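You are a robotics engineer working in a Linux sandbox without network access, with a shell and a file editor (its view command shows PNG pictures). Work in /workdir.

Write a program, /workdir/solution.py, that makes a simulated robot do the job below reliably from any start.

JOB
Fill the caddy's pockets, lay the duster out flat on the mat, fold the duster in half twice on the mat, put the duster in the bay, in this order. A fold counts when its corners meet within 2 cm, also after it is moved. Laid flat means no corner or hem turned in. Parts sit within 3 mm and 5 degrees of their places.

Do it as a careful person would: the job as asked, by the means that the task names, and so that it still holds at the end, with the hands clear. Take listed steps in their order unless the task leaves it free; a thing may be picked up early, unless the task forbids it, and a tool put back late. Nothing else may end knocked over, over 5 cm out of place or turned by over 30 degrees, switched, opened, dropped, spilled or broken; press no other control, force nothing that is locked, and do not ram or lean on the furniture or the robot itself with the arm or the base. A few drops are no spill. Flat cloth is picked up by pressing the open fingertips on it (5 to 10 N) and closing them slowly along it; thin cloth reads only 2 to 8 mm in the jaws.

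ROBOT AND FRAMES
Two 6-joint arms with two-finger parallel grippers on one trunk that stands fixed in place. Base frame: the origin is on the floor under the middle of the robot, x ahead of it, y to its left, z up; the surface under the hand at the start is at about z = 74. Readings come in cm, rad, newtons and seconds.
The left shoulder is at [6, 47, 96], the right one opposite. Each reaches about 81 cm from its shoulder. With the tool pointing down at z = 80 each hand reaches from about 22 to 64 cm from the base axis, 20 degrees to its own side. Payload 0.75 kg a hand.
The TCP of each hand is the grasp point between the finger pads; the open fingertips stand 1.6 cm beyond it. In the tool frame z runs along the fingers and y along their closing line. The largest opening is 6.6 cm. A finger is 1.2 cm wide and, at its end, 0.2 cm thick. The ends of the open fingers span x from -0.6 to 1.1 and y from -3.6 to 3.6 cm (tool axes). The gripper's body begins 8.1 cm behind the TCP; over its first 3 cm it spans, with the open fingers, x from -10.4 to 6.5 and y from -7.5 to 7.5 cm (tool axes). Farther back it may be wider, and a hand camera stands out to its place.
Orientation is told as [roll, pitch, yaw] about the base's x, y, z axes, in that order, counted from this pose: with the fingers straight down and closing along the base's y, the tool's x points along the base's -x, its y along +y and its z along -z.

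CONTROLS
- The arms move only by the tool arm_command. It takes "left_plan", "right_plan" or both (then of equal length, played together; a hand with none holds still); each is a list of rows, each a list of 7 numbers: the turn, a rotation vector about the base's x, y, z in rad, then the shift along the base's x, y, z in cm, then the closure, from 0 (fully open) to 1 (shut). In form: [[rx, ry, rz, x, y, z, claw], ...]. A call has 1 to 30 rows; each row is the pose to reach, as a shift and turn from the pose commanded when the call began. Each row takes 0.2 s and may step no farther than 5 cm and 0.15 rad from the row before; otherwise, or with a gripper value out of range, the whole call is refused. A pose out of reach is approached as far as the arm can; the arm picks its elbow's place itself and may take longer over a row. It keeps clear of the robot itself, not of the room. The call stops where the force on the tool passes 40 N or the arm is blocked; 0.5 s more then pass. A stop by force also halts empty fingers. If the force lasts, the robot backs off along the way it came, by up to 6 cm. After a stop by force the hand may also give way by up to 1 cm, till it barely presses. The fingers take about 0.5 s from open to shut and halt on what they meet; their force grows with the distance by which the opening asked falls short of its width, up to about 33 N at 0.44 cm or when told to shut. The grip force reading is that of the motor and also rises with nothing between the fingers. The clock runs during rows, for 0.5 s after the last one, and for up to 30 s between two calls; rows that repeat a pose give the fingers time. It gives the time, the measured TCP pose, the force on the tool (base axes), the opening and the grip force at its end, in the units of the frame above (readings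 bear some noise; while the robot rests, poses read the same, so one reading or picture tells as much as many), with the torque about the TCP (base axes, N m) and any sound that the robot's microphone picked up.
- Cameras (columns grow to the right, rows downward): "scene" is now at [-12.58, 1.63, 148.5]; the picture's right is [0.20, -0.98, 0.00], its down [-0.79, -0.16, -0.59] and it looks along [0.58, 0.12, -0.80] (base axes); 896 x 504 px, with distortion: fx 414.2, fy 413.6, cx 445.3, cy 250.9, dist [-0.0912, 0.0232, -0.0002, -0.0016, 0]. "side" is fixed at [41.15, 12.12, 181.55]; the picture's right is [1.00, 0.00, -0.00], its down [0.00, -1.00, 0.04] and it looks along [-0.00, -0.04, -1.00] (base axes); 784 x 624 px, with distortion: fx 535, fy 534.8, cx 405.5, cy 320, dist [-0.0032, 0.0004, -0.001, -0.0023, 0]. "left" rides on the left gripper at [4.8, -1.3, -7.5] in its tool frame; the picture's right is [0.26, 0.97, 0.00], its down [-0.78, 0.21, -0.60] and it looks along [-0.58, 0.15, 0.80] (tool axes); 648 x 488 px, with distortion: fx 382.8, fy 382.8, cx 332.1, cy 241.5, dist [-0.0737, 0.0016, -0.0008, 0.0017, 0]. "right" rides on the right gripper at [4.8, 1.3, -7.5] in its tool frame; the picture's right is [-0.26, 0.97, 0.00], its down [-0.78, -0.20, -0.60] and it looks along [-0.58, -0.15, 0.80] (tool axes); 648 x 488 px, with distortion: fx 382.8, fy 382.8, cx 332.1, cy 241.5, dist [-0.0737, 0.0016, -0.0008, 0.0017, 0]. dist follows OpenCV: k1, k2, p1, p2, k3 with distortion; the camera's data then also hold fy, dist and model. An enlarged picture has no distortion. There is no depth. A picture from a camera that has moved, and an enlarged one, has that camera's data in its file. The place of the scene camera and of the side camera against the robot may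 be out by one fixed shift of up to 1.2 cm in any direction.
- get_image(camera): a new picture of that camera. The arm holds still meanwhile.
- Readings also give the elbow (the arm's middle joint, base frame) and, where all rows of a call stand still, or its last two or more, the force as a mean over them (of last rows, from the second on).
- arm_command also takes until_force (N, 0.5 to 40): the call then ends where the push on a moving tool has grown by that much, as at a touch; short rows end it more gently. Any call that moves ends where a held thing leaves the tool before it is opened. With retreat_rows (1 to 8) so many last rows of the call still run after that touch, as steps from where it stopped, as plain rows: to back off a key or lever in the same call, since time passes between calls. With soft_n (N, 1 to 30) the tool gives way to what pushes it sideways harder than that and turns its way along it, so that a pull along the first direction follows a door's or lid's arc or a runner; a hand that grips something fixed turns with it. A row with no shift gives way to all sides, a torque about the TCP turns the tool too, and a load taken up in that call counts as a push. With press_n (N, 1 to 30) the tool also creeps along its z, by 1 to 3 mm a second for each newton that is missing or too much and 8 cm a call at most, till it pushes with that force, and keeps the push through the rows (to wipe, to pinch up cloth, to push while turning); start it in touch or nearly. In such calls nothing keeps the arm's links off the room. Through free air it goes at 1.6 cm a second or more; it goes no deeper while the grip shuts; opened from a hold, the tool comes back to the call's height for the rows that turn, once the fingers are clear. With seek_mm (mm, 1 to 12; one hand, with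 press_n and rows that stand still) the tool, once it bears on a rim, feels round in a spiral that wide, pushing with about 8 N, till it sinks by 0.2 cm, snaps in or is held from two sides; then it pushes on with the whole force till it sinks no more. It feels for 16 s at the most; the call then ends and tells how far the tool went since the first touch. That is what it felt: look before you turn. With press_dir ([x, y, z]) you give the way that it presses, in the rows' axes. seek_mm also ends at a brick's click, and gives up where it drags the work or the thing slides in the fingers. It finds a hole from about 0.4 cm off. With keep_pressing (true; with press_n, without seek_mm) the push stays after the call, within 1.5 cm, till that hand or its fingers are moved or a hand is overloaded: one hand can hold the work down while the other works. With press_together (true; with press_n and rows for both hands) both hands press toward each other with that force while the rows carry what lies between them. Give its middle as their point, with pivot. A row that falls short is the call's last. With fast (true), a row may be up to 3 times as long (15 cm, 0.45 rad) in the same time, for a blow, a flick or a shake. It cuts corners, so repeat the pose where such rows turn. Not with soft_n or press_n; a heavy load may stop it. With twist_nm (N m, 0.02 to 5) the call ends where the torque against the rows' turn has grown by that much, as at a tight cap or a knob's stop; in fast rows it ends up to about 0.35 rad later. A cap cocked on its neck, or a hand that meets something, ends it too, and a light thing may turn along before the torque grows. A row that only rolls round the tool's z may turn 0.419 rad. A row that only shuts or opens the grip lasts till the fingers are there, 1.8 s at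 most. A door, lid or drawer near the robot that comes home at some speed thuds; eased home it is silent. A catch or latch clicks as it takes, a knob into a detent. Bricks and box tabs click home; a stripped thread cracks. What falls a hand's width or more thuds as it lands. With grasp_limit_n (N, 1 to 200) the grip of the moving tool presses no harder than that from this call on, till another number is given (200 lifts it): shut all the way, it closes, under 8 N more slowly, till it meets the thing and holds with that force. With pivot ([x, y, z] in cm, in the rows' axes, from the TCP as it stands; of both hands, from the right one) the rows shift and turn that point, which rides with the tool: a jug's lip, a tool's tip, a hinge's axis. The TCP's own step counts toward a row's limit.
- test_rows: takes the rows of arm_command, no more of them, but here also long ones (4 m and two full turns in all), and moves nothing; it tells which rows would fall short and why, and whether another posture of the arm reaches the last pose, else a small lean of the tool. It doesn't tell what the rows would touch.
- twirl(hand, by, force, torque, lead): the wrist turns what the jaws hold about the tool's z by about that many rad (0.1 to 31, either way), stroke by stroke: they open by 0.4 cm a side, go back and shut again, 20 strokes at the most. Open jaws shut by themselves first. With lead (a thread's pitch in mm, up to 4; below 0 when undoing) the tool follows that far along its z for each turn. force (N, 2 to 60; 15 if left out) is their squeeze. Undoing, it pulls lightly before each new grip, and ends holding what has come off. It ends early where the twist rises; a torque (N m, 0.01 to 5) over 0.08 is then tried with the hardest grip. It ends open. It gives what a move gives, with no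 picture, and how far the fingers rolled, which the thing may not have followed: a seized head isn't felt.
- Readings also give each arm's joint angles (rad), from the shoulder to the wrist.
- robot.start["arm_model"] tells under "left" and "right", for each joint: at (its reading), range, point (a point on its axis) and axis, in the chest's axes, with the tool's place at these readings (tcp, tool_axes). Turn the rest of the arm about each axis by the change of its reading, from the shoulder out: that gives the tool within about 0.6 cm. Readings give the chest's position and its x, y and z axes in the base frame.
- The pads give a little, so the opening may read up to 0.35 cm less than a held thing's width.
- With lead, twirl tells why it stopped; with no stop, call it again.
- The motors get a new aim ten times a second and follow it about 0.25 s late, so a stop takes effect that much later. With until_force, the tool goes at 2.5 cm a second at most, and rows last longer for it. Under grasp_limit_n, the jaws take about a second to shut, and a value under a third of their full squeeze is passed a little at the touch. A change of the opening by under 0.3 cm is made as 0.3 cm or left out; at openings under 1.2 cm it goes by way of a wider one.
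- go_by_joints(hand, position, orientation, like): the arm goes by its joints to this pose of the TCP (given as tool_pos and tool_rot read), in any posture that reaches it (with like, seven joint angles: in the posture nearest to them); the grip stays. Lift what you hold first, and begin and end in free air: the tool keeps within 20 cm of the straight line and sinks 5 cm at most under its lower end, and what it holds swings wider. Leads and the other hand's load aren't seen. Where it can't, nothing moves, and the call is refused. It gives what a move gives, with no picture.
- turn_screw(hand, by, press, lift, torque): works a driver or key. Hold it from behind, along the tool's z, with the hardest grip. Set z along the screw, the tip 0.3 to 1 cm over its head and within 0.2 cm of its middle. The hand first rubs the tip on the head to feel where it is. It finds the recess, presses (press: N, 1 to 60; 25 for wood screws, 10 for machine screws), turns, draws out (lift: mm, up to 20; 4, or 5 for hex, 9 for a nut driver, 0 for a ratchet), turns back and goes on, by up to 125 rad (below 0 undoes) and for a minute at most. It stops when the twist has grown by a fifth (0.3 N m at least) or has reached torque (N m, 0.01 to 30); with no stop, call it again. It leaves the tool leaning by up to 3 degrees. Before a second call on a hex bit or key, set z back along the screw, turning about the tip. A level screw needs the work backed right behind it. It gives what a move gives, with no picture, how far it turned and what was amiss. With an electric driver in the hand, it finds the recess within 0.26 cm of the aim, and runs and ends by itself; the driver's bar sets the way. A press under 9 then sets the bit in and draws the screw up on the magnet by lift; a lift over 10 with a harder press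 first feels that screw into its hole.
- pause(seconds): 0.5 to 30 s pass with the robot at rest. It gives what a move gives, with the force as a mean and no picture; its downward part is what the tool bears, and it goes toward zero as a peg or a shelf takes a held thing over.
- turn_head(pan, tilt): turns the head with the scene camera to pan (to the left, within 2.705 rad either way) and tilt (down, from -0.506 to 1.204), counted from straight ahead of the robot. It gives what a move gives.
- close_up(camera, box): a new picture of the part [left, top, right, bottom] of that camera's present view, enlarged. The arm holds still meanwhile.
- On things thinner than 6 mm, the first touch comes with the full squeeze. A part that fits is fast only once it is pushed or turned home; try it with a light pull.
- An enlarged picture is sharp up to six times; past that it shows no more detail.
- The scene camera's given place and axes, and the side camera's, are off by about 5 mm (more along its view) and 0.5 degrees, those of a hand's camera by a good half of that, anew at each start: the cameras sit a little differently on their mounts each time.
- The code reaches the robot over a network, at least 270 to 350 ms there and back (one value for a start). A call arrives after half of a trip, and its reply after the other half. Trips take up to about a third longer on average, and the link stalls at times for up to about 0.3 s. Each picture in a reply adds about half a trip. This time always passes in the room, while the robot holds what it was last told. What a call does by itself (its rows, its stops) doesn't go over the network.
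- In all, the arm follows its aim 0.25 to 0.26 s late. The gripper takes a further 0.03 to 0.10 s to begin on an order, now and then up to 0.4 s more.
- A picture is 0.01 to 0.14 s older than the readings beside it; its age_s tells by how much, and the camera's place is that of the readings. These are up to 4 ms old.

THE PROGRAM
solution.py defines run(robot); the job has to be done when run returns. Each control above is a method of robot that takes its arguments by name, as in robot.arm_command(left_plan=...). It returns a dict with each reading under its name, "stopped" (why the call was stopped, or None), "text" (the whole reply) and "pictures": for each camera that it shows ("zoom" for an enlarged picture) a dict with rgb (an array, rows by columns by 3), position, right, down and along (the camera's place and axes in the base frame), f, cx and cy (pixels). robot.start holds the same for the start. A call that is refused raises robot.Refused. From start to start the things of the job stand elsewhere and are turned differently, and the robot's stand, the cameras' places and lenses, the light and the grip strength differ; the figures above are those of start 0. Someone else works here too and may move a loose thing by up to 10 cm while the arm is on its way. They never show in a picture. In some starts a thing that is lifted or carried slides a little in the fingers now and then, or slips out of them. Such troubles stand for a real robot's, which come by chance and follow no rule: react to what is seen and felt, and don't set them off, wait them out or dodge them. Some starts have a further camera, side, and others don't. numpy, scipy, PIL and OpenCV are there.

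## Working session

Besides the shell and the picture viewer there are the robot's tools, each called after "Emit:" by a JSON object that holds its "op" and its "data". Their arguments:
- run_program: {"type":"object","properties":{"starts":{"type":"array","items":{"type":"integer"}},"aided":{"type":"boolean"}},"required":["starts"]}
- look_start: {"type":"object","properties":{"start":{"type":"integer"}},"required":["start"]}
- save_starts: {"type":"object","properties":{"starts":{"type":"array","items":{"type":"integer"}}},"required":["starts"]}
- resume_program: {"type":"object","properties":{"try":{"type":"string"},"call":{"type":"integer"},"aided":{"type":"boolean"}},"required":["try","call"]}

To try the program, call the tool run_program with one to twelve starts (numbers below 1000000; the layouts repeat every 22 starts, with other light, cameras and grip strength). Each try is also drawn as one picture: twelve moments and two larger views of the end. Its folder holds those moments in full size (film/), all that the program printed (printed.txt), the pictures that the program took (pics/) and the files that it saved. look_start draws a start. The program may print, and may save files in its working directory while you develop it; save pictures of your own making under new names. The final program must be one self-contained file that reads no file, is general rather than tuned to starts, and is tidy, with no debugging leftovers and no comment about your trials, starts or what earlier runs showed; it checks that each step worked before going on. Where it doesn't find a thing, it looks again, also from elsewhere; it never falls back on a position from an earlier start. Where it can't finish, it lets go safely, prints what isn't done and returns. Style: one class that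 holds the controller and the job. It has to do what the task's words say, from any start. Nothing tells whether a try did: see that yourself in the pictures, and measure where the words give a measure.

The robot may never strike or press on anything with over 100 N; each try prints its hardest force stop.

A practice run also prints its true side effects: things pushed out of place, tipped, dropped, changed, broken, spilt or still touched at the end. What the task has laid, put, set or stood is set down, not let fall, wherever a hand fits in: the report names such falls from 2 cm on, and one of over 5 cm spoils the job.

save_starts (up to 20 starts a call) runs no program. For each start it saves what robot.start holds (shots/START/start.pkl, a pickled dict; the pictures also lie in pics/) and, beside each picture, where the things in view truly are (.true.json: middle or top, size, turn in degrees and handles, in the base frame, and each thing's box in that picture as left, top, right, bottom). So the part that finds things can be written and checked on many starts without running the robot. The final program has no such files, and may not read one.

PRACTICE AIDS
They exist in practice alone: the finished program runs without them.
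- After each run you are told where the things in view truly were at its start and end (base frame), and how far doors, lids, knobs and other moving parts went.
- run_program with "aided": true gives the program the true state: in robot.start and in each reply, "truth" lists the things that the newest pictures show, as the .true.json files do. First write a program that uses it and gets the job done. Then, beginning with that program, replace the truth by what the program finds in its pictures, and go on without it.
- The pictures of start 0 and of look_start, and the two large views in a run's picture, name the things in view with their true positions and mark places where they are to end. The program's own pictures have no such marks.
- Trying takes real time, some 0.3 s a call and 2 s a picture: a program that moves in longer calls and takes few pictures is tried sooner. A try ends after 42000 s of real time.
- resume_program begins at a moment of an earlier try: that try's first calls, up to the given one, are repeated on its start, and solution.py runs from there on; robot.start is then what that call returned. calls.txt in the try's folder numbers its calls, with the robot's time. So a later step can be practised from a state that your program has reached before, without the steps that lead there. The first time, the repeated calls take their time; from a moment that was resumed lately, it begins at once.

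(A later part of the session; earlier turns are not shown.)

```bash
cd /workdir; cat src/b_cloth.py; cat dev/x3.py; cat dev/x2.py
```

```text
# ---------------------------------------------------------------- the duster

CLOTH = 29.3
MOST_PASSES = 14
OUTLINE_STEP = 0.25
CORNER_WEIGHTS = [4.0, 0.8, -0.9, -3.0, -2.0, 1.9, -3.2]


def yellowness(view):
    red, green, blue = np.moveaxis(colours(view).smooth, -1, 0)
    return (np.minimum(red, green) - blue - 1.5 * np.maximum(0.68 * red - green, 0)) / (red + green + blue + 25)


def find_duster(view, region, height=0.2):
    """The largest yellow patch within these corners, as an even, counter-clockwise outline at this height."""
    score = yellowness(view)
    inside = np.zeros(score.shape, np.uint8)
    rim = np.linspace(region, np.roll(region, -1, 0), 12, axis=1).reshape(-1, 2)
    cv2.fillPoly(inside, [project(view, at_height(rim, 1.0)).astype(np.int32)], 1)
    labels, count = ndimage.label((score > 0.095) & (inside > 0))
    if not count:
        return None
    patch = labels == np.bincount(labels[labels > 0]).argmax()
    mask = ndimage.binary_dilation(patch, iterations=4) & (score > 0.45 * np.median(score[patch]))
    pixels = max(cv2.findContours(mask.astype(np.uint8), cv2.RETR_EXTERNAL, cv2.CHAIN_APPROX_NONE)[0], key=len)[:, 0]
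    spots = ndimage.gaussian_filter1d(on_level(view, pixels, height)[:, :2], 1.5, axis=0, mode="wrap")
    area = cv2.contourArea(spots.astype(np.float32), True)
    if abs(area) < 60:
        return None
    spots = np.vstack([spots, spots[:1]])[::int(np.sign(area))]
    run = np.r_[0, np.cumsum(norm(np.diff(spots, axis=0)))]
    outline = np.stack([np.interp(np.arange(0, run[-1], OUTLINE_STEP), run, row) for row in spots.T], -1)
    moments = cv2.moments(outline.astype(np.float32))
    return Bag(outline=outline, area=abs(area), view=view, whole=bool(in_picture(view, pixels).all()),
               centre=np.array([moments["m10"], moments["m01"]]) / moments["m00"])


def depth_in(outline, points):
    """How far plane points lie inside an outline; below zero outside."""
    flat = np.reshape(points, (-1, 2))
    distances = cdist(flat, outline)
    nearest = distances.argmin(1)
    inward = across(np.roll(outline, -2, 0) - np.roll(outline, 2, 0))[nearest]
    return (distances.min(1) * np.sign(np.sum((flat - outline[nearest]) * inward, -1))).reshape(np.shape(points)[:-1])


def bends(outline, reach):
    """How far the outline turns left at each point, between chords of this length."""
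    steps = int(round(reach / OUTLINE_STEP))
    before, after = outline - np.roll(outline, steps, 0), np.roll(outline, -steps, 0) - outline
    return np.arctan2(np.sum(across(before) * after, -1), np.sum(before * after, -1))


def bulge(outline, first, last):
    """How far the outline strays from its chord between two of its points."""
    run = np.roll(outline, -first, 0)[:(last - first) % len(outline) + 1]
    return float(np.abs((run - run[0]) @ across(unit(run[-1] - run[0]))).max())


def cloth_near(duster, spot, radius, step):
    """Pixels of the cloth round a spot, clear of its outline."""
    offsets = np.mgrid[-radius:radius:step, -radius:radius:step].reshape(2, -1).T
    points = spot + offsets[norm(offsets) < radius]
    depth = depth_in(duster.outline, points)
    return project(duster.view, at_height(points[depth >= min(0.35, depth.max())], 0.2))


def outline_tips(duster, laid):
    """The points of the outline, each with the odds that it is one of the duster's own corners.

    A corner is crisp and evenly lit, and lies far from where the duster was last held. The end of
    a fold is blunt, has a grey sheen, or has an inner edge running into it.
    """
    outline, smooth = duster.outline, colours(duster.view).smooth
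    light = cv2.GaussianBlur(np.log(smooth[..., 0] + smooth[..., 1] + 10), (0, 0), 0.6)
    slope, yellow = np.hypot(*np.gradient(light)), yellowness(duster.view)
    whole = cloth_near(duster, duster.centre, 20, 0.7)
    plain_slope, plain_yellow = (np.median(sample(image, whole, 0)) for image in (slope, yellow))
    trailing = np.zeros(len(outline)) if laid is None else cdist(outline, np.linspace(*laid, 30)).min(1)
    fine, middle = bends(outline, 0.5), bends(outline, 2.0)
    sharp = bends(outline, 0.75) + middle
    tips = []
    for index in np.nonzero((sharp == ndimage.maximum_filter1d(sharp, 19, mode="wrap")) & (middle > 0.5))[0]:
        close, wide = (cloth_near(duster, outline[index], radius, 0.2) for radius in (2.0, 4.0))
        rough = np.ptp(np.percentile(sample(light, wide, 0), [3, 97]))
        signs = [min(fine[index], 1.3), min(middle[index], 1.6),
                 np.log(np.percentile(sample(slope, close, 0), 97) / plain_slope + 0.01),
                 1 - np.percentile(sample(yellow, close, 0), 5) / plain_yellow, rough,
                 trailing[index] / max(trailing.max(), 1), 1]
        tips.append(Bag(index=int(index), spot=outline[index], rough=rough, signs=signs,
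                        odds=float(1 / (1 + np.exp(-np.dot(CORNER_WEIGHTS, signs))))))
    return tips


def pair_merit(duster, a, b):
    """What a pass from two tips is worth: most when they are the ends of one hem."""
    length = norm(a.spot - b.spot)
    strays = min(bulge(duster.outline, a.index, b.index), bulge(duster.outline, b.index, a.index))
    hem = np.exp(-(strays / 2.0) ** 2) * min(length / 27, 1) ** 2 * (length < CLOTH + 2)
    both, neither = a.odds * b.odds, (1 - a.odds) * (1 - b.odds)
    return (both * (0.85 + 0.15 * hem if length < CLOTH + 2 else 0.55)
            + (1 - both - neither) * (0.3 + 0.4 * hem) + neither * 0.15)


def fit_rectangle(outline):
    """The rectangle that follows most of an outline, and how far the outline strays from it."""
    centre, size, angle = cv2.minAreaRect(outline.astype(np.float32))
    yaw = wrap(np.radians(angle), np.pi / 2)
    size = size if abs(wrap(np.radians(angle), np.pi)) <= np.pi / 4 else size[::-1]

    def outside(a):
        return (np.abs((outline - a[:2]) @ about_z(a[4])[:2, :2]) - a[2:4]).max(1)

    a = least_squares(outside, np.r_[centre, np.array(size) / 2, yaw], loss="soft_l1", f_scale=0.15).x
    ideal = square(a[:2], a[2:4], a[4])
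    corners = np.array([outline[(outline @ toward(a[4] + (k + 0.5) * np.pi / 2)).argmax()] for k in range(4)])
    return Bag(centre=a[:2], size=2 * a[2:4], yaw=a[4], corners=corners, blunt=norm(corners - ideal),
               stray=float(np.abs(outside(a)).max()))


def has_shape(shape, depth, width, within):
    """Whether a fitted rectangle is a whole one of about this size along x and along y."""
    return bool(np.abs(shape.size - [depth, width]).max() < within and shape.stray < within
                and shape.blunt.max() < 1.3 * within)


def is_strip(shape):
    return has_shape(shape, CLOTH / 2, CLOTH, 1.5)


def is_packet(shape):
    return has_shape(shape, CLOTH / 2 + 0.5, CLOTH / 2, 2.0)


def turned_in(shape):
    """Which corner of an otherwise flat duster has its tip turned in, or None."""
    flat = np.abs(shape.size - CLOTH).max() < 1.3 and shape.stray < 2.6
    return int(shape.blunt.argmax()) if flat and 1.5 < shape.blunt.max() < 3.3 else None
from x2 import *
def fit_quad(outline):
    "four straight sides through the middles of the outline's sides"
    r=fit_rectangle(outline); box=square(r.centre,r.size/2,r.yaw); lines=[]
    for a,b in zip(box,np.roll(box,-1,0)):
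        u=unit(b-a); t=(outline-a)@u/norm(b-a); d=(outline-a)@across(u); m=(abs(t-.5)<.34)&(abs(d)<4)
        if m.sum()<8: lines.append((a,u)); continue
        k=least_squares(lambda k:k[0]+k[1]*t[m]-d[m],[0.,0.],loss='soft_l1',f_scale=.15).x
        p,q=a+k[0]*across(u),b+(k[0]+k[1])*across(u); lines.append((p,unit(q-p)))
    K=np.array([c+u*np.linalg.solve(np.stack([u,-v],1),e-c)[0] for (c,u),(e,v) in zip(lines[-1:]+lines[:-1],lines)])
    off=np.array([(outline-c)@across(u) for c,u in lines]).min(0); D=cdist(K,outline)
    S=np.roll(K,-1,0)-K
    return Bag(centre=K.mean(0),yaw=r.yaw,size=r.size,corners=K,blunt=D.min(1),sides=norm(S),stray=float(abs(off).max()),
               bow=float(abs(off[D.min(0)>6]).max()) if (D.min(0)>6).any() else 9.,skew=float(abs(np.sum(unit(S)*unit(np.roll(S,1,0)),1)).max()))
class X3(X2):
    limit=4000; flipped=0; ironed=0
    def see_duster(s):
        d=super().see_duster(); q=fit_quad(d.outline); s.note('  quad',q.sides,q.blunt,'stray %.2f bow %.2f skew %.2f'%(q.stray,q.bow,q.skew)); return d
    def flat_pinches(s,q):
        if not(abs(q.sides-CLOTH).max()<1.1 and q.blunt.max()<1.15 and q.stray<1.15 and q.skew<.15 and abs(q.yaw)<.35): return None
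        a,b,c,d=q.corners; ends={L:(a+b)/2,R_:(c+d)/2}; line=heading(ends[L]-ends[R_])
        poses={h:s.stance(h,at_height(ends[h]-2.2*SIDE[h]*toward(line),.3),line-np.pi*(h==L),.3) for h in SIDE}
        return poses if all(poses.values()) else None
    def ear(s,q):
        if s.laid is None or q.sides.min()<22 or q.skew>.3: return None
        away=cdist(q.corners,np.linspace(*s.laid,20)).min(1)>15; k=int((q.blunt*away).argmax())
        return k if away[k] and 1.15<q.blunt[k]<4.2 and q.bow<1.6 else None
    def iron(s,q,k):
        K=q.corners; inward=unit(unit(K[k-1]-K[k])+unit(K[(k+1)%4]-K[k])); b=q.blunt[k]; C=s.corners(); c=C[norm(C[:,:2]-K[k]).argmin()]
        kind=s.irons[s.handled['iron']%len(s.irons)]; s.handled['iron']+=1; roll,low={'a':(.45,.6),'b':(.65,.5),'c':(.3,.7)}[kind]
        s.note('IRON',kind,'b %.1f'%b,'true s %.1f side %.1f z %.1f'%((c[:2]-K[k])@inward,(c[:2]-K[k])@across(inward),c[2]-74))
        path=[(2*b+1.8,low),(b+.5,low+.1),(b-.5*b,.6*b),(.3*b,0.),(.3*b-.8,0.),(.3*b-.8,4.)]
        for roll,lean in product((roll,.3,.15),(0,.2,.4,.6)):
            for h,side in product(SIDE,(1,-1)):
                yaw=heading(side*across(inward)); axes=turn(np.r_[roll*across(inward),0])@tool_axes(yaw,lean)
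                if axes[:2,2]@inward>0: raise ValueError
                y=axes[:,1]*np.sign(axes[:2,1]@inward)
                P=[tip_pose(at_height(K[k]+t*inward,z)-2.5*y,axes) for t,z in path]
                if abs(wrap(yaw-heading(K[k]-s.arms[h].shoulder[:2])))<1.9 and all(reaches(s.arms[h],*p) for p in P) and s.is_clear(*P[0],5.) and s.is_clear(P[3][0]+.3*UP,axes,5.):
                    s.come_down({h:P[0]},5.); s.glance(h); lack=s.goal(h)[0]-P[0][0]
                    for i,p in enumerate(P[1:]):
                        s.travel({h:[(p[0]+lack-(.4 if i in(2,3) else 0)*UP,)]},speed=4); s.note('   ',h,s.pose(h)[0]-p[0])
                        if i<3: s.glance(h)
                    s.park(h); return True
        s.note('no iron pose')
    def step(s,duster,q):
        k=s.ear(q); C=s.corners()
        if k is not None:
            z=C[norm(C[:,:2]-q.corners[k]).argmin(),2]-74
            if (z>.55 or s.flipped) and s.ironed<2:
                s.ironed+=1; s.iron(q,k); return
        s.flip=k is not None and not s.ironed; s.ironed=0; s.flipped=s.flip
        if s.flip: s.note('FLIP')
        s.open_further(duster,None,s.stuck)
    def spread(s,way,on_mat):
        if s.flip: way=-way
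        super().spread(way,on_mat)
    def hang_and_lay(s,hand,yaw,tilt,land):
        end=np.array([s.tip(hand)[0]+1,s.mat.centre[1]-(9 if hand==R_ else 5)]); tilt*=hand==R_ or .5; dx=.3*(land=='x')
        pts=((21,12.5,.3),(8,9,.7),(1.5,3.5,1),(0,1.2,1))
        s.carry({hand:[(s.tip(hand),11.,yaw),(end+[-24*dx,24],16.5,0.)]},speed=10,rest=3); s.scene(box(s.tip(hand),14,6.)); s.err2('hang2')
        s.lay_down({hand:[(end+[-b*dx,b],h,0.,0.,tilt*k) for b,h,k in pts[:2]]},10); s.scene(box(s.tip(hand),14,4.))
        s.lay_down({hand:[(end+[-b*dx,b],h,0.,0.,tilt*k) for b,h,k in pts[2:]]},10); s.note('  down',s.tip(hand),s.pose(hand)[1][:,2])
        s.release([hand],np.array([0,-1.]),'h'); s.laid=[end+[side*CLOTH/4,0] for side in(1,-1)]
    def fold_across(s,shape):
        walk,lift,tilt,land=s.f2[s.handled['f2']%len(s.f2)]; s.handled['f2']+=1; s.note('FOLD2',walk,lift,tilt,land)
        hand=L if shape.centre[1]>3 else R_; out=toward(shape.yaw); edge=shape.centre-shape.size[0]/2*out
        crease=s.stance(hand,at_height(edge+.9*out,.3),shape.yaw,gap=6.5)
        if not(crease and s.pinch({hand:crease},6.5,shape.centre)): s.park(hand); return
        s.travel({hand:[(crease[0]+4*UP,),(crease[0]+.6*UP,)]},speed=7)
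        for i,t in enumerate(walk):
            pose=s.stance(hand,at_height(edge+t*out,.55),shape.yaw)
            s.travel({hand:[(None,None,5.),(s.goal(hand)[0]+.5*UP,),(pose[0]+.6*UP,pose[1])]},speed=7,rest=1); s.correct({hand:pose}); s.glance(hand)
            s.gather([hand]); s.note('  step',t,'o',s.opening(hand),s.tip(hand))
            if i<len(walk)-1 and lift: s.travel({hand:[(pose[0]+lift*UP,),(pose[0]+.3*UP,)]},speed=7)
        s.take_up([hand]); s.glance(hand)
        if not s.holds_cloth(hand): s.park(hand); return
        s.hang_and_lay(hand,shape.yaw,tilt,land)
    def redo(s,shape,k):
        t,tilt,land=s.redos[k%len(s.redos)]; s.note('REDO',t,tilt,land)
        hand=L if shape.centre[1]>9 else R_; inward=across(toward(shape.yaw))
        pose=s.stance(hand,at_height(shape.centre-(shape.size[1]/2-1.45)*inward+t*toward(shape.yaw),.25),shape.yaw,roll=.11)
        if not pose: return s.note('no pose')
        s.come_down({hand:pose},4.5); s.correct({hand:pose},.5); s.gather([hand],np.r_[2.25*inward,0]); s.take_up([hand])
        s.hang_and_lay(hand,shape.yaw,tilt,land)
    def spread_of(s): C=s.corners(); return norm(C[:,None]-C[None]).max()
    def cycle(s):
        while not s.late():
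            duster=s.see_duster(); q=fit_quad(duster.outline); poses=s.flat_pinches(q)
            if not poses:
                s.largest,s.stuck=(duster.area,0) if duster.area>s.largest+20 else (s.largest,s.stuck+1)
                s.step(duster,q); continue
            s.largest=s.stuck=s.flipped=s.ironed=0
            s.fold_lengthwise(poses); shape=s.see_shape(); E=s.err1('fold1')
            if max(map(norm,E))>2.8: continue
            s.fold_across(shape); shape=s.see_shape(); s.err2('fold2')
            for k in range(2):
                if s.spread_of()<7 and shape.size.max()<19 and not s.late():
                    s.redo(shape,k); shape=s.see_shape(); s.err2('redo')
        s.see_duster()
A,B,C_=((4.5,8,11.5),0,0,'x'),((5.5,11),3,0,'x'),((4.5,8,11.5),2.5,0,'y')
T=lambda v:(v[0],v[1],.7,v[3])
V={7:[A,B],9:[T(A),B],10:[T(B),C_],11:[T(C_),A],13:[A,T(B)],14:[T(B),A],16:[C_,T(A)],19:[B,T(C_)],6:[B,C_],8:[C_,A],12:[A,C_],15:[B,A]}
def main(j):
    n=start_no(); j.lands='KJ'; j.f1=['vh']; j.f2=V[n]; j.plan={}; j.largest=j.stuck=0; j.irons=['abc','bca','cab'][n%3]
    j.redos=[[(4.,.7,'x'),(4.,0,'x')],[(4.,0,'y'),(2.,.7,'y')]][n%2]
    setup(j); j.cycle()
from x1 import *
def hem_between(duster,a,b):
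    "exact corners (a,b) and inward normal if the outline runs straight from a to b and squares off at both ends"
    O=duster.outline; n=len(O)
    for p,q,flip in((a,b,1),(b,a,-1)):
        if not 27.5<norm(p.spot-q.spot)<30.6 or bulge(O,p.index,q.index)>1.2: continue
        ends=[]
        for t,d in((p,1),(q,-1)):
            lines=[]
            for run in(O[(t.index+d*np.arange(4,26))%n],O[(t.index-d*np.arange(4,18))%n]):
                c=run.mean(0); u=np.linalg.svd(run-c)[2][0]; lines.append((c,u*np.sign(u@(c-t.spot))))
            (c,u),(e,v)=lines
            if abs(u@v)>.45: break
            k=c+u*np.linalg.solve(np.stack([u,-v],1),e-c)[0]
            if norm(k-t.spot)>.9: break
            ends.append(Bag(corner=k,along=u,inward=d*across(u)))
        else: return ends[::flip]
    return None
class X2(X):
    limit=4300; flat_hands=False
    def apart(s,lines):
        P=super().apart(lines)
        if s.flat_hands: P={h:[(p,z,y+SIDE[h]*np.pi/2,0.) for p,z,y,l in P[h]] for h in P}
        return P
    def best_pair(s,duster,tips,whim):
        b=super().best_pair(duster,tips,whim); s.hem=None
        if b:
            T=[min(tips,key=lambda t:norm(t.spot-(b.grips[h].pose[0]+tip_offset(b.grips[h].pose[1]))[:2])) for h in SIDE]
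            s.hem=hem_between(duster,*T) if min(t.odds for t in T)>.3 else None
        return b
    def open_further(s,duster,shape,stuck):
        tips=outline_tips(duster,s.laid); s.hem=None
        plan=None if s.laid is None or (stuck%4==3 and duster.area<.7*CLOTH**2) else s.best_pair(duster,tips,.1*min(stuck,3))
        if not plan:
            return s.trail(duster,*s.best_single(duster,tips))
        s.v='0'
        if s.hem:
            s.v=s.lands[s.handled['fin']%len(s.lands)]; s.handled['fin']+=1
            C=s.corners(); s.note('  hem',*['%.1f'%norm(C[:,:2]-e.corner).min() for e in s.hem])
        if s.v in 'HJK':
            depth={'H':.8,'J':1.2,'K':.8}[s.v]; poses={}
            for h,e in zip(SIDE,s.hem):
                poses[h]=s.stance(h,at_height(e.corner+2.7*e.along+depth*e.inward,.3),heading(SIDE[h]*across(e.along)),0.,4.2)
            if all(poses.values()):
                s.slides={h:np.r_[2.*e.along,0] for h,e in zip(SIDE,s.hem)}
                s.come_down(poses,4.2); s.gather2(poses,press_n=4,press_dir=[0,0,-1]); s.take_up(poses); s.glance(L); s.glance(R_)
                if all(map(s.holds_cloth,SIDE)): s.flat_hands=True; s.spread(plan.way,True); s.flat_hands=False
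                else: s.note('MISSED'); s.smooth_out(SIDE,[0,0])
                return
            s.v='G'
        if not s.pinch({h:g.pose for h,g in plan.grips.items()},inward=duster.centre): return s.smooth_out(SIDE,[0,0])
        s.spread(plan.way,bool(s.hem))
    def gather2(s,hands,**o):
        paths={}
        for h in hands:
            place,gap=s.goal(h)[0],s.gap[h]; steps=[gap]*4+list(np.arange(gap-.65,1.6,-.65))+[1.3,.55,0.]
            paths[h]=[(place+s.slides[h]*(1-g/gap),None,g) for g in steps]
        s.travel(paths,**o)
    def spread(s,way,on_mat):
        v=s.v; s.note('SPREAD',way,on_mat,v)
        centre,width,way=s.work_centre(),s.hand_span()+.8,np.array([way,0])
        s.hang_between(centre-8*way,width,30.); width=s.pull_taut(centre-8*way,width,30.)
        if v!='0': s.scene(box(centre-6*way,22,16.))
        end=centre+(CLOTH/2-(1.2 if v in 'HJK' else 4.8))*way
        s.carry(s.apart([(end-31*way,width,28.)]),rest=3)
        pts={'G':((16,14),(2.5,3.4),(-.8,1.6)),'K':((17,15),(5,5),(0,1.))}.get(v,((16,14),(4,3.2),(0,1.)))
        s.lay_down(s.apart([(end-b*way,width,h) for b,h in pts]))
        if v!='0': s.glance(L); s.scene(box(end,19))
        if v=='G':
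            s.lay_down(s.apart([(end-.6*way,width,.5)]),5); s.glance(L); s.smooth_out(SIDE,3.6*way)
        elif v=='0': s.smooth_out(SIDE,2.6*way)
        else:
            s.correct({h:(s.pose(h)[0]+(TABLE+.15-s.tip(h)[2])*UP,s.pose(h)[1]) for h in SIDE},.3)
            s.travel({h:[(s.goal(h)[0]+np.r_[(.8 if v=='K' else 0)*way+[0,2.*SIDE[h]],0],None,4.5)] for h in SIDE},rows=4,rest=1)
            if v=='J': s.travel({h:[(s.goal(h)[0]+np.r_[1.5*way+[0,.5*SIDE[h]],0],)] for h in SIDE},speed=6,rest=1)
            s.park(*SIDE)
        s.laid=[end+[0,side*width/2] for side in(1,-1)]
    def release(s,hands,way,kind):
        rise,sweep={'n':(0,0),'h':(1.3,3.5),'l':(0,3.),'s':(.5,1.5)}[kind]; P={}
        for h in hands:
            p=s.goal(h)[0]; P[h]=[(None,None,2.),(p+rise*UP,),(p+np.r_[sweep*way,rise+.5],None,3.),(p+np.r_[1.2*sweep*way,7],)]
        s.travel(P,speed=8); s.park(*hands)
    def fold_lengthwise(s,poses):
        land,rel=s.f1[s.handled['f1']%len(s.f1)]; s.handled['f1']+=1; s.note('FOLD1',land,rel); C0=s.corners()
        o=np.argsort(-C0[:,0]); s.far=sorted(o[:2],key=lambda k:-C0[k,1]); s.near=sorted(o[2:],key=lambda k:-C0[k,1])
        s.note('  aim',*[(p+tip_offset(R))[:2]-(C0[a,:2]+C0[b,:2])/2 for (p,R),a,b in zip(poses.values(),s.far,s.near)])
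        if not s.pinch(poses): s.smooth_out(SIDE,[0,0]); return
        width=s.hand_span()+.8
        end=np.array([np.clip(42,*(s.mat.centre[0]+np.array([-8,8])))-6.,s.work_centre()[1]])
        s.hang_between(end+[19,0],width,15.5,speed=10,rest=3); s.scene(box(end+[17,0],19,6.)); s.err1('hang1')
        pts={'d':((14,11.5),(9,9.5),(2,3),(0,1)),'v':((14,11.5),(8,9.5),(1.5,4.5),(0,3.2),(0,1.))}[land]
        s.lay_down(s.apart([(end+[b,0],width,h) for b,h in pts]),10)
        s.glance(L); s.scene(box(end+[7,0],19)); s.err1('held1')
        s.release(SIDE,np.array([-1.,0]),rel); s.laid=[end+[0,side*width/2] for side in(1,-1)]
    def err2(s,tag):
        C=s.corners(); s.note('ERR',tag,'max %.1f'%norm(C[:,None]-C[None]).max(),'top %.1f'%(s.truth['duster']['top_z']-74),'| top',C[s.far[0]]-C[s.far[1]],'| in-top',C[s.near[0]]-C[s.far[1]],'| in-bot',C[s.near[1]]-C[s.far[1]])
    def fold_across(s,shape):
        land,rel=s.f2[s.handled['f2']%len(s.f2)]; s.handled['f2']+=1; s.note('FOLD2',land,rel)
        hand=L if shape.centre[1]>3 else R_; out=toward(shape.yaw); middle=shape.centre+0.0*across(out)
        crease=s.stance(hand,at_height(middle-(shape.size[0]/2-.9)*out,.3),shape.yaw,gap=6.5)
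        if not(crease and s.pinch({hand:crease},6.5,shape.centre)): s.park(hand); return
        s.travel({hand:[(crease[0]+4*UP,),(crease[0]+.6*UP,),(None,None,2.),(crease[0]+8*UP,)]},speed=7); s.glance(hand); s.park(hand)
        r=s.see_shape(); s.err1('ridge')
        s.straddle(hand,s.stance(hand,at_height(middle,.6),shape.yaw),4.5)
        if not s.holds_cloth(hand): s.park(hand); return
        end=np.array([middle[0],s.mat.centre[1]-(11 if hand==R_ else 9)])
        pts={'a':((21,11.5),(9,10),(2,3.2),(0,1.2)),'b':((20,12.5),(7,8),(1.5,3.2),(0,1.2)),'c':((21,11.5),(8,10),(1,4.5),(0,3.2),(0,1.2))}[land]
        s.carry({hand:[(middle,11.,shape.yaw),(end+[0,24],15.5,0.)]},speed=10,rest=3); s.scene(box(s.tip(hand),14,6.)); s.err2('hang2')
        s.lay_down({hand:[(end+[0,b],h,0.) for b,h in pts[:2]]},10); s.scene(box(s.tip(hand),14,4.)); s.err2('swept')
        s.lay_down({hand:[(end+[0,b],h,0.) for b,h in pts[2:]]},10); s.scene(box(end+[0,6],14)); s.err2('held2')
        s.release([hand],np.array([0,-1.]),rel); s.laid=[end+[side*CLOTH/4,0] for side in(1,-1)]
    def look_corner(s):
        c=s.corners().mean(0)[:2]
        for h in (L,R_):
            try: pose=s.viewpoint(h,c)
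            except Exception: pose=None
            if pose: s.move(h,*pose,FULL_GAP,speed=22,rest=3); s.tag='corner'; s.glance(h); s.park(h); return
    def cycle(s):
        while not s.late():
            duster=s.see_duster(); shape=fit_rectangle(duster.outline); poses=s.first_fold_pinches(shape)
            if not poses:
                s.largest,s.stuck=(duster.area,0) if duster.area>s.largest+20 else (s.largest,s.stuck+1)
                s.open_further(duster,shape,s.stuck); continue
            s.largest=s.stuck=0
            s.fold_lengthwise(poses); shape=s.see_shape(); E=s.err1('fold1')
            if max(map(norm,E))>4: continue
            s.fold_across(shape); shape=s.see_shape(); s.err2('fold2'); s.look_corner()
        s.see_duster()
V={7:('HJ',['dn','vl'],['al','bh']), 9:('JK',['dh','vh'],['bl','ch']), 10:('KH',['vl','dh'],['cl','ah']), 11:('HG',['vh','dn'],['ah','bl']),
   13:('JG',['dn','vs'],['bh','cl']), 14:('KG',['dh','vl'],['ch','al']), 16:('GH',['vl','dh'],['al','bh']), 19:('HK',['vh','ds'],['bl','ch']),
   6:('JH',['ds','vh'],['cl','ah']), 8:('KJ',['dh','vl'],['ah','bl']), 12:('GJ',['vs','dn'],['bh','cl']), 15:('HJK',['vl','dh'],['ch','al'])}
def main(j):
    j.lands,j.f1,j.f2=V[start_no()]; j.plan={}; j.largest=j.stuck=0
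    setup(j); j.cycle()
```

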